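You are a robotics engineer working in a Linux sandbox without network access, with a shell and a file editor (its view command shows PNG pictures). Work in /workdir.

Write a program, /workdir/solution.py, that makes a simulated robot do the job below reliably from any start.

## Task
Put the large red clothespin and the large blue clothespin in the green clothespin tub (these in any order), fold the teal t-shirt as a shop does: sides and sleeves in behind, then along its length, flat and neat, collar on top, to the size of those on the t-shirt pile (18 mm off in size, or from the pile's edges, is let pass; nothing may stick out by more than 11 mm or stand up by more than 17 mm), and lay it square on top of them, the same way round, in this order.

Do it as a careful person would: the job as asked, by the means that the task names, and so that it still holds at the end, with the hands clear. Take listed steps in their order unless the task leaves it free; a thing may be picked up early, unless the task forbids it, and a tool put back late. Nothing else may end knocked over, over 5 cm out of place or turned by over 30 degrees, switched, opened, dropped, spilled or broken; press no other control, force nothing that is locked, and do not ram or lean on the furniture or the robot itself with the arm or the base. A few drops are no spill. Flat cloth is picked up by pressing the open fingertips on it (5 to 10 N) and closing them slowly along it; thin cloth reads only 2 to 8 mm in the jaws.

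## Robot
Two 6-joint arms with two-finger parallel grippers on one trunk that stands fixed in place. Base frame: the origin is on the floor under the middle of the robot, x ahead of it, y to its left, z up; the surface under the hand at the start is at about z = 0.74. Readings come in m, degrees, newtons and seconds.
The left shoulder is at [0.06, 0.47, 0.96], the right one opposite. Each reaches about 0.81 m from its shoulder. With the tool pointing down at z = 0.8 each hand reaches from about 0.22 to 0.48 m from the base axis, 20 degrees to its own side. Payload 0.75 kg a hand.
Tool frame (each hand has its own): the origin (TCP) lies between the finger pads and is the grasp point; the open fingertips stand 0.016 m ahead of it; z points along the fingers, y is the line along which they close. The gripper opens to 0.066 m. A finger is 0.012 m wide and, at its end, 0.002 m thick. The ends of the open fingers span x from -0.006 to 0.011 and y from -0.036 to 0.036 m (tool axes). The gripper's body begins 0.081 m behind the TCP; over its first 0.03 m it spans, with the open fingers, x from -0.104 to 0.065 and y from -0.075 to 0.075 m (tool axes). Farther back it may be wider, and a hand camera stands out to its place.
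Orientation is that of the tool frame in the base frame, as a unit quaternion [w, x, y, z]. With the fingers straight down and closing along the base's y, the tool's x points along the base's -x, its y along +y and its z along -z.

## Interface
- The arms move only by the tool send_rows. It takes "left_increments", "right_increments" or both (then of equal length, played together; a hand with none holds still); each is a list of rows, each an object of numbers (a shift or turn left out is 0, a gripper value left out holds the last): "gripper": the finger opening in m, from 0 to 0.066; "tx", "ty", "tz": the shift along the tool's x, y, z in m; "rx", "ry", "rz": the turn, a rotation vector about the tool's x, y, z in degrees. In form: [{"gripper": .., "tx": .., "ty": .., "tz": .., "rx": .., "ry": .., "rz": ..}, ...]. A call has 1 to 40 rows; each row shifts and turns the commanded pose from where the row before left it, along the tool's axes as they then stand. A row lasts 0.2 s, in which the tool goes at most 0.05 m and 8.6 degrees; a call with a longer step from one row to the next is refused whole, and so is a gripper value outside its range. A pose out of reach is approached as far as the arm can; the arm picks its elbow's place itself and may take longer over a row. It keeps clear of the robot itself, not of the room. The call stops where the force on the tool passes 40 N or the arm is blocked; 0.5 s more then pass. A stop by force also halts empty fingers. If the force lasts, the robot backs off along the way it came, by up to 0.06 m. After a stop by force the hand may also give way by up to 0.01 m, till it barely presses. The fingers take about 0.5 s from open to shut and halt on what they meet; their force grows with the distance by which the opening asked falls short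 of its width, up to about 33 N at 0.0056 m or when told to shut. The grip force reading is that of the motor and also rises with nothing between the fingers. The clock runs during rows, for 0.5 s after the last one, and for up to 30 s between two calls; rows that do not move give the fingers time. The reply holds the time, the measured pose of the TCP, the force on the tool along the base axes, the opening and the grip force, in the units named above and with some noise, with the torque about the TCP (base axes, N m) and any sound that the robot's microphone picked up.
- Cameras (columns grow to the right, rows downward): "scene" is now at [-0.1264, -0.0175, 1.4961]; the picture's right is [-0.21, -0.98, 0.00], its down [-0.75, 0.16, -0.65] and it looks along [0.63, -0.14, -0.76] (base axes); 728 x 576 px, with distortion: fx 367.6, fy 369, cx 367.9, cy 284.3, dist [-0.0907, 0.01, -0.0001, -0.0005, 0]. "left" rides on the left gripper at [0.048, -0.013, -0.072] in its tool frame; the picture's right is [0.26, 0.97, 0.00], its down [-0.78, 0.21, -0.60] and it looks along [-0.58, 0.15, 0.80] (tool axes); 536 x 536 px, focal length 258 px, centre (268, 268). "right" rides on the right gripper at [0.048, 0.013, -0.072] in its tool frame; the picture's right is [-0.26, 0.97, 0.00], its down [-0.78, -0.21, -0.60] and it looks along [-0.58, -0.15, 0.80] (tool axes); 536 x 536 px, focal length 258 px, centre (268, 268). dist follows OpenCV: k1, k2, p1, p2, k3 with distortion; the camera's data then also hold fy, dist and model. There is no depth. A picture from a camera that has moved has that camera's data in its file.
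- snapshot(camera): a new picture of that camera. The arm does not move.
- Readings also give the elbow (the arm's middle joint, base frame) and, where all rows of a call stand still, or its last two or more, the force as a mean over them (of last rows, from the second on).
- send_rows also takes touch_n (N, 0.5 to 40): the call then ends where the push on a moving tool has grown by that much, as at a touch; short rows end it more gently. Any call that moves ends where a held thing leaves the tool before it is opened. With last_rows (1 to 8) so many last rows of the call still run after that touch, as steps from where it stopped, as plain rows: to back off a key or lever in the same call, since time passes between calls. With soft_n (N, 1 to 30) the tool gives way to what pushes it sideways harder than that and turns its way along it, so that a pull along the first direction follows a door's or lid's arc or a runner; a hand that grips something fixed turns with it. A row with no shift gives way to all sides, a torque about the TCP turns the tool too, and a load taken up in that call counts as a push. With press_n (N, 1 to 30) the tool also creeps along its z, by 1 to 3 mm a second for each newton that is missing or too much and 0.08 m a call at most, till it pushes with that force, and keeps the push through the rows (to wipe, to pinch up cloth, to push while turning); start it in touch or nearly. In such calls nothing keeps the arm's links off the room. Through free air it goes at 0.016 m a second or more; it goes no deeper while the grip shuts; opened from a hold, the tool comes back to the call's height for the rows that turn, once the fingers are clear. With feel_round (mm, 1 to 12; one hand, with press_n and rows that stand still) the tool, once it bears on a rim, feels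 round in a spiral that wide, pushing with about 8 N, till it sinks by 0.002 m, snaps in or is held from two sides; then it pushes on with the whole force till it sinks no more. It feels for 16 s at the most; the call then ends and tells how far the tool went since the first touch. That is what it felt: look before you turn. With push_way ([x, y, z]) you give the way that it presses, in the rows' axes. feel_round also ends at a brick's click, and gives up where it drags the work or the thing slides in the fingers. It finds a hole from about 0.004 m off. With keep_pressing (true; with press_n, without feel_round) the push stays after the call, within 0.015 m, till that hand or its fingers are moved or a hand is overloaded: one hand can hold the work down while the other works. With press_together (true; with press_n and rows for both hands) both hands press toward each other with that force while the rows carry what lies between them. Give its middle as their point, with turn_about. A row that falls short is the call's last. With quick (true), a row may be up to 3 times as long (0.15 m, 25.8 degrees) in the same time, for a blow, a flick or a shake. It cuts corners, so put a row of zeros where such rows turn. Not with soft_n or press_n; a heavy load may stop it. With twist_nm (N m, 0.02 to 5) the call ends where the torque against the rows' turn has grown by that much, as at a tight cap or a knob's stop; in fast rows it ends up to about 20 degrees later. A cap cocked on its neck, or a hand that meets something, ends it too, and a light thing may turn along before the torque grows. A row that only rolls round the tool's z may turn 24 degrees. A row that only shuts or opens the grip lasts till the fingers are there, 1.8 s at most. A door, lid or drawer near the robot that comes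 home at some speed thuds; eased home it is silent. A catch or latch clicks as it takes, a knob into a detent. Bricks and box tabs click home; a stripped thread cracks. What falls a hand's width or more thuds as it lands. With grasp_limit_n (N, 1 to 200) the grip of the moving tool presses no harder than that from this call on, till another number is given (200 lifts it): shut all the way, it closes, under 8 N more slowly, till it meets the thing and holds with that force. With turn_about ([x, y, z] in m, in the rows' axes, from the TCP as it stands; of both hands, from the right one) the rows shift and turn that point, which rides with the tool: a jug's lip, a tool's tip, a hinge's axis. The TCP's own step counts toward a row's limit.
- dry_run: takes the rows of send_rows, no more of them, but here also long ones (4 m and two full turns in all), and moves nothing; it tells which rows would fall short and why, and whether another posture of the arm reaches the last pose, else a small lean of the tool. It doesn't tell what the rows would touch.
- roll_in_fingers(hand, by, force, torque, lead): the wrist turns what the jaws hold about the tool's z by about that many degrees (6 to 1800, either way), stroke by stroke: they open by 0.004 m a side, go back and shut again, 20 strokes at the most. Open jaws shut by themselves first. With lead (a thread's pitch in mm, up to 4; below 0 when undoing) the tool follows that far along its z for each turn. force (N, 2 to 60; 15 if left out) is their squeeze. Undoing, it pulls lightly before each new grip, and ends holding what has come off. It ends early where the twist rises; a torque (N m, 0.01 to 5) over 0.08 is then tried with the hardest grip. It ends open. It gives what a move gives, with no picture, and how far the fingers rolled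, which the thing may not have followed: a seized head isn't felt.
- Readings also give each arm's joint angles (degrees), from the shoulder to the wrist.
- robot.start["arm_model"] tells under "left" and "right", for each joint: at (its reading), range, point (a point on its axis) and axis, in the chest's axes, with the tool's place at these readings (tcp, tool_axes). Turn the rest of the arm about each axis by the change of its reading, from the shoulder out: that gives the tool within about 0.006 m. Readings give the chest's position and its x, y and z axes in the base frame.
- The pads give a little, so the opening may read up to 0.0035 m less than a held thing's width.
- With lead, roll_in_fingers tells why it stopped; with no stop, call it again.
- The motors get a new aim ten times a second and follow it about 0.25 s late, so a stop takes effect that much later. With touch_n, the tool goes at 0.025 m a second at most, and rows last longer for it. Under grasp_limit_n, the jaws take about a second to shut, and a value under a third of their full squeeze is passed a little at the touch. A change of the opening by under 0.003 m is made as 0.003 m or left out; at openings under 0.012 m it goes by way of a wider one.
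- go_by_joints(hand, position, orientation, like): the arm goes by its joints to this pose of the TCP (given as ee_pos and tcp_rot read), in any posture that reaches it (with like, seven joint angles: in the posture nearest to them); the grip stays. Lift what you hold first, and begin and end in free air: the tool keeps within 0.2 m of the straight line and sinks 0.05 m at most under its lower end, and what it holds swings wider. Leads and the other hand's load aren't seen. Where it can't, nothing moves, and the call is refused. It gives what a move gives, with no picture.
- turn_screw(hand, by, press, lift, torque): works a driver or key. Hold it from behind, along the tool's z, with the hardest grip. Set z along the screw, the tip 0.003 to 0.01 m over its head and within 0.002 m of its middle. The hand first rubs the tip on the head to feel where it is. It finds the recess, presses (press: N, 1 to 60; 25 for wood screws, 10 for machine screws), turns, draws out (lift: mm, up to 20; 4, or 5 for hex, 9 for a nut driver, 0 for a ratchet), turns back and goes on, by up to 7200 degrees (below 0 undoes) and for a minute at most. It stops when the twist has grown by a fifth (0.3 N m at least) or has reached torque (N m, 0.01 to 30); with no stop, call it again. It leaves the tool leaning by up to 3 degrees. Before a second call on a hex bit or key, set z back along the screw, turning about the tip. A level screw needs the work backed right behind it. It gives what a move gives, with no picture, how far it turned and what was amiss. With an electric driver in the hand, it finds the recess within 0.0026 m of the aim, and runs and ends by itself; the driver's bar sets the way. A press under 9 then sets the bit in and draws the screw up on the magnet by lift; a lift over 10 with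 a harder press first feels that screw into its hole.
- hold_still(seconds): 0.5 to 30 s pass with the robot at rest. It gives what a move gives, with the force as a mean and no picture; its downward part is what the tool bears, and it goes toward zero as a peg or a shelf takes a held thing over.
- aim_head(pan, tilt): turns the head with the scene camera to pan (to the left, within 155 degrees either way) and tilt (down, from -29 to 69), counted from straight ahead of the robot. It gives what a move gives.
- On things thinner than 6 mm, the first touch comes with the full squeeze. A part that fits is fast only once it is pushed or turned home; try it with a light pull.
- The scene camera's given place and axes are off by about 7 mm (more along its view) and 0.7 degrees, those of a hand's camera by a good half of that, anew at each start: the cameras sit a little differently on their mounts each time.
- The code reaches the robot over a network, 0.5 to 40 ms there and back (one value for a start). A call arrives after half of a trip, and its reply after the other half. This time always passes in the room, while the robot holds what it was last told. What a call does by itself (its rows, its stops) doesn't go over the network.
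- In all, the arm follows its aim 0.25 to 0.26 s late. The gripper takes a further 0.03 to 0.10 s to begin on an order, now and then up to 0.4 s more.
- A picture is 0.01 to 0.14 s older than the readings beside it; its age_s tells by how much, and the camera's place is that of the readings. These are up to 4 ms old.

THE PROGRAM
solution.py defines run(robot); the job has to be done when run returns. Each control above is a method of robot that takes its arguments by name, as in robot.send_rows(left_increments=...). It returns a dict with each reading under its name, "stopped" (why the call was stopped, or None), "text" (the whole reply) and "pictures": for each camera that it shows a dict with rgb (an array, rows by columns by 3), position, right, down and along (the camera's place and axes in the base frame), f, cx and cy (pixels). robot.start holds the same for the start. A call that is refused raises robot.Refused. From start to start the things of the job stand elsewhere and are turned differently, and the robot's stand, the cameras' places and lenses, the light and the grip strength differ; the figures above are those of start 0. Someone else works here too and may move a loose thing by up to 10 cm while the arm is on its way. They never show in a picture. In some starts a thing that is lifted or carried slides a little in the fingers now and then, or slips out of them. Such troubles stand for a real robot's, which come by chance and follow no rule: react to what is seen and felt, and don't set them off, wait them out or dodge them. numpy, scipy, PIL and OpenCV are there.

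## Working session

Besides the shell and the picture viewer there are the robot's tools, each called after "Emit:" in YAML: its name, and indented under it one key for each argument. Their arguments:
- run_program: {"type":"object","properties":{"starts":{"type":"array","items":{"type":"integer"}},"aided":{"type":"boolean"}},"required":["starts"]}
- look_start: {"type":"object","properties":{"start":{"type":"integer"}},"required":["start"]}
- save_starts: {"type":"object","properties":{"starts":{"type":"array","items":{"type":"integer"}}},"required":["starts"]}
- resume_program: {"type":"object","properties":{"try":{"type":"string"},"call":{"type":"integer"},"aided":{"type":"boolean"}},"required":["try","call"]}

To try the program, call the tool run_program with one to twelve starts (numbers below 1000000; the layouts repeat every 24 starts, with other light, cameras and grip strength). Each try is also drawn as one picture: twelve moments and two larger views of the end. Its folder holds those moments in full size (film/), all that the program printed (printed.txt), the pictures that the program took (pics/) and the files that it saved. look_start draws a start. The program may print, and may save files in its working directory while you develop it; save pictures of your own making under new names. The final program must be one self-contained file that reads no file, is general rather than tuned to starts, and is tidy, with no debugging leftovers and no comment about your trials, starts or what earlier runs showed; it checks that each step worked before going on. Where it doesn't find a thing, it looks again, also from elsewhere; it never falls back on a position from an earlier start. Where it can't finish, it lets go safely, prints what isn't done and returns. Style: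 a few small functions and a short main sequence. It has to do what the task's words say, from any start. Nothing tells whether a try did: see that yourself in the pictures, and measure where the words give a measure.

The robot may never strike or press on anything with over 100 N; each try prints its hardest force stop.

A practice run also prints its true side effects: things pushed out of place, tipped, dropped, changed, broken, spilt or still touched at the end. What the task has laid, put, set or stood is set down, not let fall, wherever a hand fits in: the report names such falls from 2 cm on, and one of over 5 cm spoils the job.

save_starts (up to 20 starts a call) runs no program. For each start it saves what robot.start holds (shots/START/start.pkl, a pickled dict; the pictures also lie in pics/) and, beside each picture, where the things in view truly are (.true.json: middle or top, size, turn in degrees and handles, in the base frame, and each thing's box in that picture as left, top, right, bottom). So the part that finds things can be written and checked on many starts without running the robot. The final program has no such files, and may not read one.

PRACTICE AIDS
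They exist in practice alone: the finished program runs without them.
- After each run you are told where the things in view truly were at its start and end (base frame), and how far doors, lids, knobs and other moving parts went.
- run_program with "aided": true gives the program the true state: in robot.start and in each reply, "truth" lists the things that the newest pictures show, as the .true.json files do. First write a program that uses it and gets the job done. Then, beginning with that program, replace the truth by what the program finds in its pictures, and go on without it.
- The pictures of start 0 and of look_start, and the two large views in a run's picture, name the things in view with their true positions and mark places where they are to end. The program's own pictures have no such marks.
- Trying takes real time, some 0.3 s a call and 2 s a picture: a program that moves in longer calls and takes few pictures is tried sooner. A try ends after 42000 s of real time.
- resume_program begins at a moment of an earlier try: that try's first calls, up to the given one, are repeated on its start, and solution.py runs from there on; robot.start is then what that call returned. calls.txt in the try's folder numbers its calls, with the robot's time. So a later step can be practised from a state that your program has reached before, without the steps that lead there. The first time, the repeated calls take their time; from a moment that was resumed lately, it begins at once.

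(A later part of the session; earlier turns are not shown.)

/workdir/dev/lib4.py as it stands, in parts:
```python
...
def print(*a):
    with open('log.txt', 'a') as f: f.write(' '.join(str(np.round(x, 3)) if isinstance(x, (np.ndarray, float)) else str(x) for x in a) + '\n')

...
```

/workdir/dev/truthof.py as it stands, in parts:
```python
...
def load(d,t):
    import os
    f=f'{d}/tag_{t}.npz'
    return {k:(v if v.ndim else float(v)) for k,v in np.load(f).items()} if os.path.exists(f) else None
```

```bash
cd /workdir; cat dev/e.py; echo ------; cat dev/fake.py; echo -----; cat dev/view.py dev/truthof.py dev/crop.py dev/mk.py
```

```text
STARTS = [0, 1, 3, 4, 5, 6, 7, 10, 15, 16, 17, 23]
TOP = 0.781

def take_fold_line(A, pic, tag, vh):
    for k in range(3):
        C = cloth(pic); o, ang = edge_line(C, -90, 1, 0.04, 0.19); u, v = unit(ang), unit(ang + 90)
        o = o - v * 0.1725; neck = collar(C, o, u, v); vs = np.clip((neck - o) @ v, -0.015, 0.015) + W / 2 - 0.004
        pts = {'left': o + v * vh + u * (ends(C, o, u, v, vh)[0] + 0.014), 'right': o + v * vs + u * (ends(C, o, u, v, vs)[1] - 0.017)}
        yaws = {h: ang + 90 - 90 * s for h, s in SIDE.items()}
        ok = pinch(A, {h: square(h, at(p, 0.76), yaws[h]) for h, p in pts.items()}, 0.042 + 0.006 * k, scene=pic, tag=f'{tag}{k}')
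        if ok and A.width('left') > 0.0033 or k == 2: break
        let_go(A, 0.05); pic = A.snap()
    pts = {h: p + A.off[h] for h, p in pts.items()}
    return (pts['left'] + pts['right']) / 2, np.linalg.norm(pts['left'] - pts['right']) + 0.014, ang

def widths(pic, y0, at_u=(0.015, 0.06, 0.15, 0.24, 0.33, 0.39, 0.42)):
    C = cloth(pic, TABLE + 0.008); U = y0 + 0.012 - C[:, 1]
    if np.ptp(U) < 0.45 or U.min() > 0.05: return None
    us = np.arange(0.10, 0.35, 0.02); line = np.polyfit(us, [C[abs(U - u) < 0.004, 0].max() for u in us], 1)
    out = np.array([np.polyval(line, u) - C[abs(U - u) < abs(U - u).min() + 0.004, 0].min() for u in at_u])
    print('widths', out, 'far', line)
    return out

def z_fold(A, pic, far, y0, vh=0.096):
    m, span, ang = take_fold_line(A, pic, 'Z', vh); yaws = {'left': -90, 'right': 90}
    home = {'left': [far - (W / 2 - vh), y0], 'right': [far, y0 - span]}
    e = {'left': -0.158, 'right': -0.174}
    leg = lambda k, x, z, step=0.03: {**{h: reach(h, at(home[h], 0.756 + z) + [k * e[h] + x, 0, 0], yaws[h]) for h in HANDS}, 'step': step}
    A.play({**pair([m[0] - 0.04, m[1]], span, ang + 180, 0.90, yaws), 'step': 0.035}, leg(0, -0.05, 0.39, 0.04), leg(1, 0.17, 0.41), dict(rows=2),
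           leg(1, 0.13, 0.385, 0.025), leg(1, 0.08, 0.355, 0.025), leg(1, 0, 0.275), leg(1, -0.085, 0.195), leg(1, -0.07, 0.165),
           leg(0.2, -0.085, 0.10), leg(0, -0.06, 0.05, 0.02), leg(0, 0, 0.012, 0.02))
    let_go(A, 0.022)
    pic = A.snap(tag='strip'); widths(pic, y0)
    return pic

def extents(pic, o, yaw, z, at_s, at_v):
    C = cloth(pic, z); w, v = unit(yaw), unit(yaw + 90)
    across = np.array([ends(C, o, v, w, s) for s in at_s]); along = np.array([ends(C, o, w, v, a) for a in at_v])
    print('extents v', np.round(across.T * 1000).astype(int).tolist(), 's', np.round(along.T * 1000).astype(int).tolist())
    return across, along


def nip(A, h, pose, opening, press=0.010):
    down = lambda w, depth: {h: landed(pose, w, TABLE - depth), h + '_grip': w}
    A.play(down(opening, -0.016), {**down(opening, press - 0.003), 'step': 0.015}, {**down(0.014, press + 0.003), 'rows': 3}, down(0.0, press))
    return A.width(h)

def take_middle(A, pic, upper, inset, opening, sweep):
    C = cloth(pic, TABLE + 0.008); o, ang, half, length = strip_frame(C, -90, 0.08, 0.36); print('strip', o, ang, half, length)
    u, v = unit(ang), unit(ang + 90); along = length - upper
    edge = {h: o + u * along + v * e for h, e in zip(HANDS[::-1], ends(C, o, v, u, along))}; print('edges', edge)
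    held, insets = {}, {}
    for h in ('right', 'left'):
        s = SIDE[h]
        if sweep and h == 'right':
            pose = lambda w, z: landed(holding(h, at(edge[h] + v * (0.042 - w / 2), z), ang, 0, 2, 0, (20, 1, 20)), w, z)
            fix = hover(A, pic, {h: pose(0.066, TABLE)}, edge, 0.066, 'M')[h]
            at_ = lambda w, z, **k: {h: shifted(pose(w, z), fix), h + '_grip': w, **k}
            A.play(at_(0.066, TABLE + 0.015), at_(0.066, TABLE - 0.006, step=0.012))
            fix = fix + UP * np.clip(float(A.pose(h)[2] - A.cmd[h][2]) - 0.008, -0.004, 0.008)
            A.play(*[at_(w, TABLE - 0.008, rows=2) for w in (0.05, 0.03, 0.014)], at_(0.0, TABLE - 0.010)); insets[h] = 0.042
            print('nip', h, 'sweep', A.width(h)); A.snap(h, 'Mr0'); held[h] = tips(A.cmd[h])
            A.play({h: holding(h, at(held[h], TABLE + 0.010), ang, 0, 25, 0, (2, 1, 4))})
            continue
        pose = lambda d: landed(holding(h, at(edge[h] - v * s * d, TABLE - 0.004), ang, -90 * s, 12 if s > 0 else 10, 0, (1, 3.5, 1.2)), opening)
        fix = hover(A, pic, {h: pose(inset)}, edge, opening, 'M')[h]
        for k, d in enumerate((inset, inset + 0.006, inset - 0.003)):
            P = shifted(pose(d), fix); w = nip(A, h, P, min(opening + 0.006 * k, 0.066), 0.010 + 0.002 * k)
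            print('nip', h, d, w, P); A.snap(h, f'M{h[0]}{k}'); insets[h] = d
            if 0.0063 < w < 0.013 or k == 2: break
            A.play({h + '_grip': 0.03, h: shifted(A.cmd[h], UP * 0.008), 'rows': 2}, {h: shifted(P, UP * 0.03), h + '_grip': opening})
        held[h] = tips(A.cmd[h])
        if h == 'right': A.play({h: holding(h, at(held[h], TABLE + 0.006), ang, 90, 32, 0, (2, 1, 2))})
    print('pinched M', [A.width(h) for h in HANDS])
    return held, ang, insets

PATHS = {'L': ((0.255, 0.235, 0), (0.235, 0.20, 5), (0.17, 0.145, 15), (0.09, 0.08, 28), (0.03, 0.035, 35)),
         'arc': ((0.26, 0.228, 0), (0.195, 0.20, 12), (0.115, 0.15, 25), (0.05, 0.09, 35), (0.018, 0.04, 35))}

def lay_middle(A, held, ang, insets, c, yaw, sweep, path, lays, slack):
    m = (held['left'] + held['right']) / 2; A.span = (held['left'] - held['right']) @ unit(ang + 90)
    w, v = unit(yaw), unit(yaw + 90); o = c - w * L / 2; print('span', A.span, insets)
    yaws = {'left': -90, 'right': 0 if sweep else 90}; outs = {'left': 15, 'right': 60 if sweep else 30}
    def carry(p, z, to, pitch, step=0.03):
        return {**{h: holding(h, at(p, z) + unit(to + 90) * s * A.span / 2, to, yaws[h], outs[h] - 15 * (h == 'right' and sweep and z < 0.83), pitch * (0.55 if s > 0 else 1)) for h, s in SIDE.items()}, 'step': step}
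    side = (insets['right'] - insets['left']) / 2
    leg = lambda s, h, pitch, step=0.022, dv=0: carry(o + w * s + v * (side + dv), TOP + h, yaw, pitch, step)
    A.play(carry(m, 0.82, ang, 0, 0.02), carry(m, 1.02, ang, 0), dict(rows=1))
    gap = lambda: np.linalg.norm(tips(A.pose('left')) - tips(A.pose('right')))
    print('gap', A.span, gap()); A.snap(tag='Mup')
    A.play(carry([0.44, 0.05], 1.05, -40, 0), carry([0.46, 0.0], 1.055, yaw - 10, 0))
    most = A.span + 0.02
    while A.span < most:
        A.span += 0.008; A.play(carry([0.46, 0.0], 1.055, yaw - 10, 0)); print('tighten', A.span, gap())
        if A.span - gap() > 0.016: break
    A.span = min(gap() + 0.003, A.span) - slack; A.snap(tag='Mhang')
    dv = ds = 0
    for k in range(lays):
        way = [leg(s + ds, h, pitch, dv=dv * (0.5 + s * 2)) for s, h, pitch in PATHS[path]]
        A.play(leg(PATHS[path][0][0] + ds, 0.272, 0, 0.03, dv), dict(rows=3)); A.snap(tag=f'over{k}')
        A.play(*way, leg(0.008 + ds, 0.018, 35, 0.015, dv * 0.5))
        across, along = extents(A.snap(tag=f'laid{k}'), o, yaw, TOP + 0.015, (0.10, 0.14, 0.17, 0.19), (-0.09, -0.055, 0, 0.055, 0.09))
        if k + 1 < lays:
            dv -= np.clip(across[1:3].mean(), -0.025, 0.025); ds -= np.clip(along[[1, 3], 1].mean() - 0.242, -0.02, 0.02) * 0.7; print('correct', dv, ds)
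            A.play(*[{**g, 'step': 0.035} for g in way[-2::-2]])
    back = lambda h, d: moved(h, A.cmd[h], -rot(A.cmd[h]).apply(UP) * d + UP * d * 0.2)
    A.play({'left_grip': 0.024, 'right_grip': 0.02 if sweep else 0.024, 'rows': 3},
           {'left': back('left', 0.035), 'right': shifted(A.cmd['right'], UP * 0.008 - v * 0.06) if sweep else back('right', 0.035), 'step': 0.014})
    park(A)
    return o

# y0, inset, opening, right hand sweeps, path, lays, slack
VARIANTS = [(0.35, 0.020, 0.044, 0, 'L', 1, 0), (0.35, 0.026, 0.056, 0, 'arc', 2, 0), (0.385, 0.022, 0.05, 1, 'L', 2, 0), (0.335, 0.020, 0.056, 0, 'arc', 1, 0),
            (0.365, 0.022, 0.05, 0, 'L', 2, 0), (0.35, 0.032, 0.056, 0, 'L', 1, 0), (0.385, 0.022, 0.05, 1, 'arc', 1, 0), (0.335, 0.026, 0.044, 0, 'L', 2, 0.01),
            (0.35, 0.020, 0.056, 0, 'arc', 2, 0.01), (0.365, 0.026, 0.056, 0, 'arc', 1, 0), (0.385, 0.028, 0.05, 1, 'L', 1, 0), (0.35, 0.024, 0.05, 0, 'L', 2, 0)]

def run(robot):
    A = Arms(robot); A.off = {}
    T = {t['name']: t for t in robot.start['truth']}
    k = STARTS.index(LAYOUT[tuple(T['peg tub']['top'][:2])])
    y0, inset, opening, sweep, path, lays, slack = VARIANTS[k]; print('variant', VARIANTS[k])
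    A.call('aim_head', pan=0, tilt=46)
    park(A)
    pic = A.snap(tag='start'); view = top_view(pic, 0.752); front = table_front(pic)
    seen = [GRID[largest(colour_mask(view, c) * (GRID[..., 1] < 0.42) * (GRID[..., 1] > -0.1)) > 0].mean(0) for c in ('red', 'blue')]
    A.fix = at(np.mean([T[f'large {c} clothespin']['centre'][:2] for c in ('red', 'blue')], 0) - np.mean(seen, 0), 0); print('fix', A.fix, 'front', front)
    near = max(0.285, front + A.fix[0] + 0.025)
    clear_table(A, T); park(A, ['left'])
    open_by_sleeves(A)
    pic = open_by_hem(A)
    pic = turn_across(A, pic, near, 0.19)
    pic = z_fold(A, pic, near + 0.20, y0)
    C = cloth(pic)
    if np.ptp(C[:, 0]) > 0.29: return
    c, yaw, pic = see_pile(A, 'p0')
    for i in range(3):
        goal = np.array([max(0.415, near + 0.10), C[:, 1].min() - 0.122, 0])
        if abs(c[1] - goal[1]) < 0.012: break
        push_pile(A, c, yaw, goal, 14, 15)
        c, yaw, pic = see_pile(A, 'p1')
    held, ang, insets = take_middle(A, pic, 0.247, inset, opening, sweep)
    if min(A.width(h) for h in HANDS) < 0.001: return
    o = lay_middle(A, held, ang, insets, c, yaw, sweep, path, lays, slack)
    extents(A.snap(tag='end'), o, yaw, TOP + 0.015, (0.02, 0.05, 0.10, 0.14, 0.17, 0.19), (-0.09, -0.055, 0, 0.055, 0.09))
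    A.play(dict(right=reach('right', at(c - unit(yaw) * 0.10, 0.95), yaw), right_grip=0.066)); A.snap('right', 'endr')
------
"""Run solution.py against a kinematic stand-in that replays given pictures."""
import sys, pickle, json, os, numpy as np
sys.path.insert(0,'/workdir/dev'); from cam import load
from scipy.spatial.transform import Rotation as Rot
class Fake:
    class Refused(Exception): pass
    def __init__(s,n,pics):
        s.start=pickle.load(open(f'/workdir/shots/{n}/start.pkl','rb')); s.truth=json.load(open(f'/workdir/shots/{n}/pics/000_scene.true.json'))['things']
        s.start['truth']=s.truth; s.r=dict(s.start); s.pics=pics; s.rows=0; s.tag=None
    def aim_head(s,**k): return s.r
    def send_rows(s,**k):
        s.r=dict(s.r); s.r['stopped']=None; s.r['text']=''
        for h in ('left','right'):
            rows=k.get(h+'_increments',[]); assert len(rows)<=40
            p=np.array(s.r[h+'_ee_pos'],float); R=Rot.from_quat(np.roll(s.r[h+'_tcp_rot'],-1))
            for row in rows:
                t=[row.get(a,0) for a in ('tx','ty','tz')]; w=[row.get(a,0) for a in ('rx','ry','rz')]
                assert np.linalg.norm(t)<=0.05 and np.linalg.norm(w)<=8.6,(t,w)
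                p=p+R.apply(t); R=R*Rot.from_rotvec(w,degrees=True)
                if 'gripper' in row: assert 0<=row['gripper']<=0.066; s.r[h+'_grip_width']=max(row['gripper'],0.004)
                sh=np.array([0.06,0.47 if h=='left' else -0.47,0.96]); d=np.linalg.norm(p-R.apply([0,0,0.2])-sh)
                if d>0.596: print('FAR',h,np.round(p,3),round(d,3))
                w=p-R.apply([0,0,0.2])-sh; yw=np.degrees(np.arctan2(w[1],w[0])); el=np.degrees(np.arcsin(w[2]/d)-np.arccos(min((d*d-0.0035)/(0.6*d),1)))
                F=Rot.from_euler('ZY',[yw,-(90+el)],degrees=True)*Rot.from_matrix(np.diag([-1.,1,-1])); q=(F.inv()*R).as_euler('ZYZ',degrees=True)
                if abs(q[0])>135 or q[1]<12 or q[1]>122 or abs(q[2])>171: print('WRIST',h,np.round(p,3),np.round(q),'t',s.r['t'])
                body=p+R.apply([[x,y,-0.081] for x in (-0.104,0.065) for y in (-0.075,0.075)])
                if body[:,2].min()<0.742: print('LOW',h,np.round(p,3),round(body[:,2].min(),3))
                if ((body[:,0]<0.17)&(body[:,2]<0.835)).any(): print('PLATE',h,np.round(p,3))
            s.r[h+'_ee_pos']=list(p); s.r[h+'_tcp_rot']=list(np.roll(R.as_quat(),1))
        s.rows+=max(len(v) for a,v in k.items() if a.endswith('increments')); s.r['t']=round(s.r['t']+0.5+0.2*max(len(v) for a,v in k.items() if a.endswith('increments')),1)
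        return s.r
    def snapshot(s,camera):
        tag=sys._getframe(2).f_locals.get('tag')
        p,tr=s.pics(camera,tag)
        return {'pictures':{camera:p},'truth':tr or s.truth}
-----
"""view.py run starts tags [x0 x1 y0 y1 res z]: top views of tagged pictures, one row a start"""
import sys, glob, os; sys.path.insert(0,'/workdir/dev')
from cam import *
def tagged(d,t):
    f=f'{d}/tag_{t}.npz'
    if not os.path.exists(f): return None
    return {k:(v if v.ndim else float(v)) for k,v in np.load(f).items()}
def panel(d,t,box):
    x0,x1,y0,y1,res,z=box; raw=t.startswith('@'); p=tagged(d,t.lstrip('@'))
    H,W=len(np.arange(x1,x0,-res)),len(np.arange(y1,y0,-res))
    if p is None: return np.zeros((H,W,3),np.uint8)
    if raw:
        im=p['rgb']
        if im.shape[1]>600: im=im[20:450,150:650]
        im=cv2.resize(im,(W,H),interpolation=cv2.INTER_AREA)
    else:
        im=ortho(p,z,x0,x1,y0,y1,res)
        for x in np.arange(-1,1.01,0.1):
            r=int(round((x1-x)/res)); c=int(round((y1-x)/res))
            if 0<=r<H: im[r,::6]=(255,0,255)
            if 0<=c<W: im[::6,c]=(255,0,255)
    im=im.copy(); cv2.putText(im,d.split('start')[-1]+' '+t,(3,13),0,0.45,(0,0,0),1,cv2.LINE_AA)
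    return im[:,:,::-1]
if __name__=='__main__':
    run=sys.argv[1]; starts=sys.argv[2].split(','); tags=sys.argv[3].split(',')
    box=[0.2,0.8,-0.33,0.33,0.0025,0.745]; cols=int(os.environ.get('COLS',0))
    for k,v in enumerate(sys.argv[4:]): box[k]=float(v)
    if starts==['all']: starts=sorted([d.split('start')[-1] for d in glob.glob(f'/workdir/runs/{run}_start*')],key=int)
    ims=[panel(f'/workdir/runs/{run}_start{s}',t,box) for s in starts for t in tags]
    cols=cols or len(tags)
    while len(ims)%cols: ims.append(np.zeros_like(ims[0]))
    cv2.imwrite('/tmp/m.png',np.vstack([np.hstack(ims[k:k+cols]) for k in range(0,len(ims),cols)]))
import re, ast, numpy as np, glob, sys
sys.path.insert(0,'/workdir/dev')
def truth(d, tag):
    out=None
    for l in open(d+'/log.txt'):
        m=re.match(r'#\d+ snap scene (\S+) own=(\[\[.*?\]\]) neck=(\[.*?\])',l)
        if m and m[1]==tag: out=(np.array(ast.literal_eval(m[2])),np.array(ast.literal_eval(m[3])))
    return out
def fix(d):
    for l in open(d+'/log.txt'):
        m=re.match(r'fix \[(.*?)\]',l)
        if m: return np.array(m[1].split(),float)
def load(d,t):
    import os
    f=f'{d}/tag_{t}.npz'
    return {k:(v if v.ndim else float(v)) for k,v in np.load(f).items()} if os.path.exists(f) else None
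"""crop.py run starts tags u0 u1 v0 v1 scale"""
import sys,os; sys.path.insert(0,'/workdir/dev')
from view import *
run=sys.argv[1]; starts=sys.argv[2].split(','); tags=sys.argv[3].split(','); u0,u1,v0,v1=map(int,sys.argv[4:8]); k=float(sys.argv[8])
if starts==['all']: starts=sorted([d.split('start')[-1] for d in glob.glob(f'/workdir/runs/{run}_start*')],key=int)
ims=[]
for s in starts:
    for t in tags:
        p=tagged(f'/workdir/runs/{run}_start{s}',t)
        im=np.zeros((v1-v0,u1-u0,3),np.uint8) if p is None else np.clip(p['rgb'][v0:v1,u0:u1]/p['white']*225,0,255).astype(np.uint8)
        im=cv2.resize(im,None,fx=k,fy=k,interpolation=cv2.INTER_CUBIC if k>1 else cv2.INTER_AREA); cv2.putText(im,s+' '+t,(3,13),0,0.45,(255,0,0),1,cv2.LINE_AA); ims.append(im[:,:,::-1])
cols=int(os.environ.get('COLS',0)) or len(tags)
while len(ims)%cols: ims.append(np.zeros_like(ims[0]))
cv2.imwrite(os.environ.get('OUT','/tmp/m.png'),np.vstack([np.hstack(ims[k:k+cols]) for k in range(0,len(ims),cols)]))
import sys
open('/workdir/solution.py','w').write('\n'.join(open(f).read() for f in sys.argv[1:]))
```

```bash
cd /workdir; cat /tmp/v6.py; ls runs | tail -14; ls runs/020_start0; cat runs/020_start0/log.txt | cut -c1-220 | head -150
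```

```text
import sys,json,time,glob; sys.path.insert(0,'/workdir/dev')
exec(open('/workdir/src/a_geometry.py').read()+open('/workdir/src/b_sight.py').read().replace("return (points.reshape(-1, 3)[cell], yaw) if","return (points.reshape(-1, 3)[cell], yaw, score) if"))
from truthof import load,truth,fix
for s in [0,1,3,4,5,6,7,10,15,16,17,23]:
    d=f'/workdir/runs/020_start{s}'; p=load(d,'start'); p['position']=p['position']+fix(d)
    T={t['name']:t for t in json.load(open(f'/workdir/shots/{s}/pics/000_scene.true.json'))['things']}
    out=[]; t0=time.time()
    for c,n in (('red','large red clothespin'),('blue','large blue clothespin'),('green','peg tub')):
        m,y,sc=locate(p,c,least=0); t=T[n]; out.append(f"{c} {np.round((m-at(t.get('centre',t.get('top')),0))[:2]*1000).astype(int)} {near_angle(y-t['yaw'],0):.0f} {sc:.2f}")
    t1=time.time()-t0
    m,y,sc=locate(load(d,'p1'),'orange',least=0)
    print(s,out,np.round(m,3),y,round(sc,2),np.round(table_edges(p),3),round(t1,1))
019_start6
019_start7
020_start0
020_start1
020_start10
020_start15
020_start16
020_start17
020_start23
020_start3
020_start4
020_start5
020_start6
020_start7
calls.txt
film
film.png
log.txt
pics
printed.txt
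solution.py
tag_Mhang.npz
tag_Ml0.npz
tag_Mprel.npz
tag_Mprer.npz
tag_Mr0.npz
tag_Mr1.npz
tag_Mr2.npz
tag_Mup.npz
tag_R.npz
tag_Z0l.npz
tag_Z0prel.npz
tag_Z0prer.npz
tag_Z0r.npz
tag_end.npz
tag_endr.npz
tag_flat.npz
tag_hang.npz
tag_hangb.npz
tag_heap.npz
tag_laid0.npz
tag_lay1.npz
tag_over0.npz
tag_p0.npz
tag_p1.npz
tag_start.npz
tag_stretch.npz
tag_strip.npz
mount {'scene': array([0., 0., 0.]), 'left': array([ 0.00136602, -0.00121923, -0.00073812]), 'right': array([ 2.21270318e-05,  2.03487296e-04, -1.77668823e-03])}
variant (0.35, 0.02, 0.044, 0, 'L', 1, 0)
#2 t=4.2 r=3 l [0.327 0.497 0.999] [ 0  0 -1] err=[-3 -3 -1] F=[0.7, 1.0, 2.3] w=0.066
#2 t=4.2 r=3 r [ 0.331 -0.495  1.002] [0 0 1] err=[1 5 2] F=[0.7, 1.2, 4.8] w=0.066
#3 snap scene start own=[[0.485, -0.216, 0.743], [0.425, -0.2, 0.741], [0.506, -0.033, 0.741], [0.524, -0.251, 0.745]] neck=[0.539, -0.223, 0.742] open=0.22 top=0.819 
fix [-0.002  0.007  0.   ] front 0.226
#4 t=9.4 r=8 l [0.294 0.062 0.762] [-13   0   0] err=[ 2 -5  5] F=[-1.0, 0.6, 3.7] w=0.0152
#5 t=13.3 r=11 l [0.535 0.207 0.827] [-64  -2   0] err=[ -4  -1 -16] F=[0.1, -0.3, -5.5] w=0.0281
#6 t=16.7 r=14 l [0.45  0.061 0.76 ] [-96   0   0] err=[ 2 -3  3] F=[0.6, -0.5, 4.2] w=0.0152
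#7 t=20.2 r=17 l [0.563 0.221 0.826] [-64  -2   0] err=[ -5  -1 -17] F=[1.2, -0.9, -4.4] w=0.0282
#8 t=22.5 r=19 l [0.597 0.234 0.778] [-64   0  -1] err=[ 1 -2  1] F=[3.5, -1.7, 5.1] w=0.0022
#9 t=26.1 r=23 l [0.698 0.445 0.834] [-64  17  -2] err=[ -5  -6 -23] F=[11.8, -0.4, -3.9] w=0.0346
#10 t=28.8 r=24 l [0.331 0.497 0.998] [-1  0 -1] err=[ 1 -3 -2] F=[4.6, 0.6, 0.7] w=0.0346
#11 snap scene heap own=[[0.485, -0.216, 0.743], [0.425, -0.2, 0.741], [0.506, -0.033, 0.741], [0.524, -0.251, 0.745]] neck=[0.539, -0.223, 0.742] open=0.22 top=0.819 
#12 t=33.4 r=38 l [ 0.501 -0.036  0.779] [-49  18 -21] err=[1 3 0] F=[-6.6, 6.8, 2.9] w=0.0376
#13 t=35.9 r=74 l [ 0.506 -0.046  0.762] [-49  19 -23] err=[ 5 -6 13] F=[5.5, -4.4, 7.3] w=0.005
pinched None [0.005]
#14 t=41.0 r=150 l [0.423 0.032 1.377] [-51  51 -61] err=[ 3  3 -3] F=[0.7, -0.3, 1.3] w=0.005
#14 t=41.0 r=150 r [ 0.449 -0.149  0.901] [89  0 80] err=[-1  1  1] F=[-5.8, -2.2, 4.1] w=0.066
#15 snap scene hang own=[[0.437, 0.009, 0.913], [0.474, -0.025, 1.091], [0.431, 0.017, 1.36], [0.417, -0.065, 0.923]] neck=[0.495, 0.036, 1.157] open=0.1 top=1.394 
#16 snap right hangb
#17 t=43.6 r=186 r [ 0.415 -0.061  0.936] [89  0 80] err=[ -2  -1 -11] F=[0.3, -0.8, -4.8] w=0.0018
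d 0.451
#18 t=46.7 r=229 l [0.68  0.226 1.164] [-22  54 -22] err=[ 0  0 -6] F=[-9.4, 4.6, -4.1] w=0.0049
#18 t=46.7 r=229 r [ 0.677 -0.222  1.163] [22 54 22] err=[-3  3 -7] F=[-15.9, -6.5, -7.6] w=0.0017
#19 snap scene stretch own=[[0.698, -0.097, 0.802], [0.712, 0.222, 0.867], [0.687, 0.219, 1.144], [0.68, -0.217, 1.164]] neck=[0.723, 0.011, 1.038] open=0.15 top=1.183 
#20 t=50.1 r=279 l [0.291 0.224 0.786] [-47   0   0] err=[ 1 -1  1] F=[5.2, -4.7, -4.3] w=0.0049
#20 t=50.1 r=279 r [ 0.292 -0.224  0.784] [47  0  0] err=[ 2  1 -2] F=[6.1, 5.4, -4.9] w=0.0017
#21 t=51.0 r=290 l [0.291 0.224 0.787] [-47   0   0] err=[ 1 -1 -1] F=[4.5, -4.4, -5.8] w=0.0398
#21 t=51.0 r=290 r [ 0.292 -0.224  0.785] [47  0  0] err=[ 2  1 -3] F=[4.5, 4.6, -4.7] w=0.0403
#22 t=53.6 r=299 l [0.327 0.498 0.994] [ 0 -1 -1] err=[-3 -2 -6] F=[-3.2, -1.1, -4.6] w=0.0398
#22 t=53.6 r=299 r [ 0.327 -0.498  0.994] [ 0 -1  1] err=[-3  2 -5] F=[-2.9, 1.6, -3.3] w=0.0403
#23 snap scene lay1 own=[[0.613, -0.075, 0.742], [0.559, 0.25, 0.752], [0.295, 0.258, 0.741], [0.312, -0.23, 0.752]] neck=[0.436, 0.023, 0.747] open=0.64 top=0.78 
#24 t=57.0 r=303 l [0.554 0.235 0.776] [-25  -1  -1] err=[-4 -2  0] F=[-8.3, 4.0, 3.2] w=0.0398
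#24 t=57.0 r=303 r [ 0.599 -0.068  0.778] [36 22 16] err=[-2  1 -1] F=[-9.2, -7.6, 3.0] w=0.0403
#25 t=59.4 r=330 l [0.562 0.228 0.759] [-26   1  -1] err=[  2 -10  13] F=[-4.9, 1.4, 9.4] w=0.0038
#25 t=59.4 r=330 r [ 0.603 -0.062  0.758] [37 23 18] err=[0 8 9] F=[-4.2, -4.2, 6.2] w=0.0028
pinched None [0.0038, 0.0028]
half 0.154
#26 t=63.7 r=375 l [0.201 0.153 1.272] [-66  14 -32] err=[ 1 -1  2] F=[3.3, -5.6, 5.5] w=0.0037
#26 t=63.7 r=375 r [ 0.201 -0.154  1.269] [66 14 32] err=[ 1  0 -1] F=[4.2, 6.0, 7.4] w=0.0028
#27 t=67.8 r=415 l [0.659 0.147 0.764] [-28  24 -14] err=[-6 -7 -1] F=[-14.0, 7.5, 3.6] w=0.0037
#27 t=67.8 r=415 r [ 0.657 -0.149  0.763] [28 25 14] err=[-8  5 -2] F=[-15.1, -8.1, 3.1] w=0.0028
#28 t=68.7 r=424 l [0.662 0.15  0.764] [-28  25 -14] err=[-3 -4 -4] F=[-15.8, 8.0, 3.1] w=0.0304
#28 t=68.7 r=424 r [ 0.66  -0.147  0.763] [28 25 14] err=[-6  7 -5] F=[-5.1, -2.8, 1.4] w=0.0304
#29 t=72.0 r=433 l [0.33  0.498 0.997] [ 0  0 -1] err=[ 0 -2 -3] F=[5.5, -0.2, 1.9] w=0.0304
#29 t=72.0 r=433 r [ 0.335 -0.495  0.996] [0 0 1] err=[ 5  5 -4] F=[6.0, -0.6, 2.5] w=0.0304
#30 snap scene flat own=[[0.684, -0.164, 0.752], [0.675, 0.158, 0.751], [0.343, 0.168, 0.741], [0.347, -0.178, 0.741]] neck=[0.231, -0.025, 0.742] open=0.91 top=0.769 
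frame [ 0.701 -0.002  0.   ] 183.101 0.171 0.482
#31 t=76.1 r=436 l [0.651 0.151 0.78 ] [-28  23 -13] err=[-2 -2  0] F=[-6.3, 3.9, 2.7] w=0.0394
#31 t=76.1 r=436 r [0.285 0.12  0.781] [69  5 12] err=[3 2 3] F=[1.0, 3.6, 2.9] w=0.0394
#32 snap left None
offset 1 -1 0.923
#33 snap right None
offset 4 0 0.968
#34 t=78.5 r=460 l [0.656 0.144 0.761] [-28  24 -14] err=[ 1 -9 12] F=[-12.4, 6.1, 9.4] w=0.0038
#34 t=78.5 r=460 r [0.288 0.124 0.758] [69  5 13] err=[ 4  6 10] F=[-1.5, -4.4, 6.7] w=0.0035
pinched None [0.0038, 0.0035]
#35 t=86.9 r=554 l [0.282 0.187 0.768] [15  0  0] err=[ 4 -3  0] F=[4.3, -5.8, -3.3] w=0.0037
#35 t=86.9 r=554 r [ 0.294 -0.181  0.768] [113   0   0] err=[3 5 0] F=[5.0, 6.5, -3.5] w=0.0034
#36 t=87.8 r=566 l [0.28  0.189 0.769] [15  0  0] err=[ 1 -1 -2] F=[4.0, -4.9, -4.7] w=0.0295
#36 t=87.8 r=566 r [ 0.292 -0.184  0.768] [113   0   0] err=[ 1  2 -3] F=[5.2, 5.6, -4.2] w=0.0302
#37 t=91.7 r=579 l [0.327 0.499 0.997] [ 0  0 -1] err=[-3 -1 -3] F=[-6.4, -2.0, -2.8] w=0.0295
#37 t=91.7 r=579 r [ 0.327 -0.496  0.994] [ 1 -1  1] err=[-3  4 -6] F=[-3.9, 0.7, -3.2] w=0.0302
#38 snap scene R own=[[0.581, 0.236, 0.749], [0.271, 0.209, 0.747], [0.342, -0.139, 0.741], [0.673, -0.107, 0.745]] neck=[0.439, -0.237, 0.742] open=0.89 top=0.764 
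collar [ 0.498 -0.243  0.   ] [ 0.386 -0.247  0.   ] 0.112 -0.002
#39 t=95.1 r=582 l [0.514 0.219 0.78 ] [-86   0  -1] err=[ 1 -2  4] F=[-2.3, 1.5, 2.3] w=0.0415
#39 t=95.1 r=582 r [ 0.544 -0.198  0.778] [93  0  0] err=[0 5 2] F=[-2.2, -1.6, 2.0] w=0.0422
#40 snap left Z0prel
offset 3 1 0.944
#41 snap right Z0prer
offset 0 -4 0.961
#42 t=97.2 r=602 l [0.52  0.216 0.759] [-87   1  -1] err=[ 5 -7 13] F=[-0.5, 0.3, 12.8] w=0.0038
#42 t=97.2 r=602 r [ 0.546 -0.199  0.758] [93  1  1] err=[ 3 11 12] F=[-1.0, -0.9, 11.0] w=0.0058
#43 snap left Z0l
#44 snap right Z0r
pinched Z0 [0.0038, 0.0058]
#45 t=105.8 r=706 l [0.38  0.345 0.833] [-90  -1  -1] err=[-93  -5  65] F=[-6.3, 0.8, 1.5] w=0.0038
#45 t=105.8 r=706 r [ 0.391 -0.094  0.832] [90  0  0] err=[-94   4  64] F=[-8.2, -6.8, 0.4] w=0.0034
#46 t=107.5 r=732 l [0.47  0.344 0.77 ] [-90   0  -1] err=[-4 -6  2] F=[-7.8, 0.2, 2.4] w=0.0038
#46 t=107.5 r=732 r [ 0.48  -0.093  0.768] [90  0  0] err=[-5  4  0] F=[-11.8, -9.1, 2.0] w=0.0034
#47 t=108.9 r=750 l [0.471 0.345 0.77 ] [-90  -1  -1] err=[-3 -5 -1] F=[-4.1, 0.5, 0.9] w=0.0223
#47 t=108.9 r=750 r [ 0.482 -0.094  0.77 ] [90  0  0] err=[-3  3 -1] F=[-10.4, -9.2, 2.9] w=0.022
#48 t=112.2 r=763 l [0.331 0.497 0.997] [-1 -1 -1] err=[ 1 -3 -3] F=[4.7, 0.5, -0.1] w=0.0223
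#48 t=112.2 r=763 r [ 0.333 -0.497  0.995] [1 0 1] err=[ 3  3 -5] F=[7.1, -0.1, 1.6] w=0.022
#49 snap scene strip own=[[0.436, 0.352, 0.742], [0.352, 0.349, 0.742], [0.459, 0.002, 0.741], [0.344, -0.027, 0.745]] neck=[0.395, -0.118, 0.742] open=0.53 top=0.767 
widths [0.205 0.207 0.204 0.201 0.198 0.196 0.195] far [0.035 0.484]
#50 t=114.3 r=766 r [ 0.599 -0.598  1.109] [ 0 22 -4] err=[ -1   2 -11] F=[-13.9, 4.3, -7.8] w=0.022
#51 snap scene p0 own=[[0.436, 0.352, 0.742], [0.352, 0.349, 0.742], [0.459, 0.002, 0.741], [0.344, -0.027, 0.745]] neck=[0.395, -0.118, 0.742] open=0.53 top=0.767 
pile [ 0.486 -0.522  0.   ] -1.102 0.229 0.208
push -0.041 0.278 0.264 0.023
#52 t=122.9 r=776 r [ 0.476 -0.387  0.76 ] [102  -3  15] err=[   2    1 -120] F=[6.2, -6.0, 4.5] w=0.066
#53 t=124.4 r=778 r [ 0.468 -0.386  0.868] [105  -5  15] err=[ -5   3 -13] F=[-0.7, 0.2, -3.4] w=0.066
#54 t=127.7 r=780 r [ 0.6   -0.598  1.111] [ 0 22 -4] err=[ 0  1 -9] F=[-14.9, 4.6, -8.1] w=0.066
#55 snap scene p1 own=[[0.436, 0.352, 0.742], [0.352, 0.349, 0.742], [0.459, 0.002, 0.741], [0.344, -0.027, 0.745]] neck=[0.395, -0.118, 0.742] open=0.53 top=0.767 
pile [ 0.428 -0.268  0.   ] 17.745 0.228 0.208
push -0.008 0.019 -0.065 0.017
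#56 t=134.9 r=786 r [ 0.461 -0.384  0.868] [104  -5  16] err=[ -6   6 -13] F=[-0.5, 1.1, -5.4] w=0.066
#57 t=138.2 r=789 r [ 0.601 -0.599  1.11 ] [ 0 22 -4] err=[  1   1 -10] F=[-14.9, 3.9, -7.9] w=0.066
#58 snap scene p1 own=[[0.436, 0.352, 0.742], [0.352, 0.349, 0.742], [0.459, 0.002, 0.741], [0.344, -0.027, 0.745]] neck=[0.395, -0.118, 0.742] open=0.53 top=0.767 
pile [ 0.425 -0.264  0.   ] 17.021 0.227 0.209
strip [0.381 0.355 0.   ] -87.242 0.1 0.484
edges {'right': array([0.29211642, 0.11358351, 0.        ]), 'left': array([0.49422543, 0.12332087, 0.        ])}
#59 t=143.1 r=793 r [0.309 0.111 0.788] [ 7 24  5] err=[ 1 -2  0] F=[-5.4, -17.3, 2.7] w=0.0434
#60 snap right Mprer
offset -1 0 0.941
#61 t=145.1 r=814 r [0.312 0.119 0.759] [ 7 25  7] err=[ 6  4 10] F=[2.6, 7.1, 4.6] w=0.0022
nip right 0.02 0.002 [ 0.306  0.114  0.76   7.093 24.403  6.158]
#62 snap right Mr0
#63 t=146.3 r=831 r [0.306 0.111 0.774] [ 7 24  4] err=[  1  -4 -16] F=[3.1, 13.6, -4.3] w=0.0442
#64 t=148.8 r=872 r [0.317 0.121 0.759] [12 22  9] err=[ 5  6 12] F=[-3.6, -12.2, 7.1] w=0.0048
nip right 0.026 0.005 [ 0.312  0.114  0.76  12.175 20.837  7.641]
#65 snap right Mr1
#66 t=150.0 r=892 r [0.311 0.112 0.776] [13 20  6] err=[ -1  -2 -15] F=[6.0, 20.0, -4.2] w=0.0439
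#67 t=151.9 r=921 r [0.308 0.12  0.759] [ 7 25  7] err=[ 5  6 14] F=[0.8, 6.3, 6.8] w=0.0056
nip right 0.017 0.006 [ 0.303  0.114  0.76   7.093 24.403  6.158]
#68 snap right Mr2
#69 t=152.9 r=939 r [0.305 0.116 0.762] [ 2 32  5] err=[4 1 1] F=[2.9, 6.2, 1.4] w=0.0046
#70 t=158.4 r=1020 l [0.478 0.121 0.791] [-177  -12   -1] err=[ 3 -2  5] F=[1.3, -0.4, 2.1] w=0.0433
#71 snap left Mprel
offset -12 -1 0.945
#72 t=160.4 r=1057 l [0.467 0.115 0.763] [-177  -11   -2] err=[ 5 -8 15] F=[4.3, -3.5, 13.2] w=0.007
nip left 0.02 0.007 [ 4.62000e-01  1.23000e-01  7.58000e-01 -1.77242e+02 -1.19860e+01
 -5.77000e-01]
#73 snap left Ml0
pinched M [0.007, 0.0046]
span 0.153 {'right': 0.017, 'left': 0.02}
#74 t=163.6 r=1117 l [0.459 0.124 1.021] [-178   -7  -11] err=[ -1  -2 -14] F=[0.3, -0.3, -4.4] w=0.0066
#74 t=163.6 r=1117 r [0.301 0.111 1.015] [-3 35 15] err=[  1   1 -18] F=[-1.0, -1.4, -5.0] w=0.0044
gap 0.153 0.151
#75 snap scene Mup own=[[0.477, 0.148, 0.775], [0.307, 0.146, 0.792], [0.376, 0.122, 0.81], [0.39, 0.118, 0.83]] neck=[0.389, 0.087, 0.778] open=0.12 top=1.024 
#76 t=167.1 r=1171 l [0.453 0.08  1.06 ] [-83   1 -17] err=[  3   0 -11] F=[-0.2, 1.8, -5.4] w=0.0046
#76 t=167.1 r=1171 r [ 0.472 -0.083  1.068] [96 -4 30] err=[ 1 -1 -2] F=[-14.3, -9.2, -6.7] w=0.0038
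#77 t=167.8 r=1180 l [0.452 0.08  1.061] [-83   1 -17] err=[  2  -3 -10] F=[14.2, -13.1, 5.4] w=0.0046
#77 t=167.8 r=1180 r [ 0.472 -0.083  1.068] [97 -4 30] err=[ 2  3 -2] F=[0.1, 1.1, 0.7] w=0.0038
tighten 0.161 0.156
#78 t=168.6 r=1190 l [0.451 0.082 1.061] [-83   1 -17] err=[  2  -5 -10] F=[14.2, -13.3, 6.8] w=0.0046
#78 t=168.6 r=1190 r [ 0.474 -0.087  1.062] [97 -5 29] err=[ 2  4 -8] F=[13.3, 9.4, 5.2] w=0.0038
tighten 0.169 0.162
#79 t=169.3 r=1199 l [0.45  0.087 1.061] [-83   1 -17] err=[  2  -4 -10] F=[13.1, -11.7, 5.8] w=0.0046
#79 t=169.3 r=1199 r [ 0.475 -0.09   1.059] [96 -5 29] err=[  3   4 -11] F=[16.2, 11.2, 4.7] w=0.0038
tighten 0.177 0.17
#80 snap scene Mhang own=[[0.434, 0.11, 0.814], [0.451, -0.099, 0.825], [0.467, -0.032, 0.836], [0.454, 0.011, 0.869]] neck=[0.481, 0.012, 0.814] open=0.12 top=1.059 
#81 t=172.7 r=1249 l [ 0.516 -0.132  1.053] [-86  35 -63] err=[-3 -1 -6] F=[-11.7, 10.4, 0.0] w=0.0044
#81 t=172.7 r=1249 r [ 0.577 -0.314  1.064] [110   1  33] err=[ 0  2 -4] F=[-16.6, -1.1, -6.7] w=0.0038
#82 snap scene over0 own=[[0.534, -0.138, 0.82], [0.575, -0.331, 0.828], [0.563, -0.271, 0.836], [0.522, -0.224, 0.88]] neck=[0.538, -0.21, 0.825] open=0.11 top=1.063 
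#83 t=177.2 r=1332 l [ 0.293 -0.205  0.813] [-85  24 -34] err=[9 3 1] F=[-2.1, 16.9, 5.9] w=0.0044
#83 t=177.2 r=1332 r [ 0.34  -0.382  0.816] [110  12  27] err=[3 4 2] F=[7.4, 0.4, -1.7] w=0.0038
#84 snap scene laid0 own=[[0.485, -0.12, 0.79], [0.53, -0.363, 0.752], [0.536, -0.303, 0.783], [0.464, -0.248, 0.794]] neck=[0.529, -0.229, 0.783] open=0.32 top=0.819 
extents v [[-123, -130, -124, -116], [67, 117, 122, 126]] s [[11, 7, 69, 55, 134], [225, 242, 226, 240, 231]]
```

```bash
cd /workdir; COLS=4 python3 dev/view.py 020 all end 0.22 0.62 -0.48 -0.08 0.0013 0.80; cat shots/0/pics/000_scene.true.json | python3 -c "
import json,sys
for t in json.load(sys.stdin)['things']: print(t)
"
```

```text
{'name': 'large red clothespin', 'centre': [0.292, 0.067, 0.748], 'size': [0.084, 0.018, 0.016], 'yaw': 167.0, 'tilt': 0, 'foot_top_z': [0.74, 0.756], 'box': [288, 347, 301, 384]}
{'name': 'peg tub', 'top': [0.553, 0.215, 0.744], 'size': [0.124, 0.094], 'yaw': -64.0}
{'name': 'large blue clothespin', 'centre': [0.448, 0.064, 0.748], 'size': [0.084, 0.018, 0.016], 'yaw': -96.0, 'tilt': 0, 'foot_top_z': [0.74, 0.756], 'box': [274, 304, 308, 315]}
{'name': 'teal t-shirt', 'centre': [0.483, -0.173, 0.768], 'corners': [[0.382, -0.202, 0.742], [0.463, -0.311, 0.766], [0.597, -0.217, 0.742], [0.514, -0.021, 0.77]], 'top_z': 0.819, 'own_corners': [[0.485, -0.216, 0.743], [0.425, -0.2, 0.741], [0.506, -0.033, 0.741], [0.524, -0.251, 0.745]], 'lies_open': 0.22, 'neck': [0.539, -0.223, 0.742], 'box': [320, 253, 434, 314]}
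```

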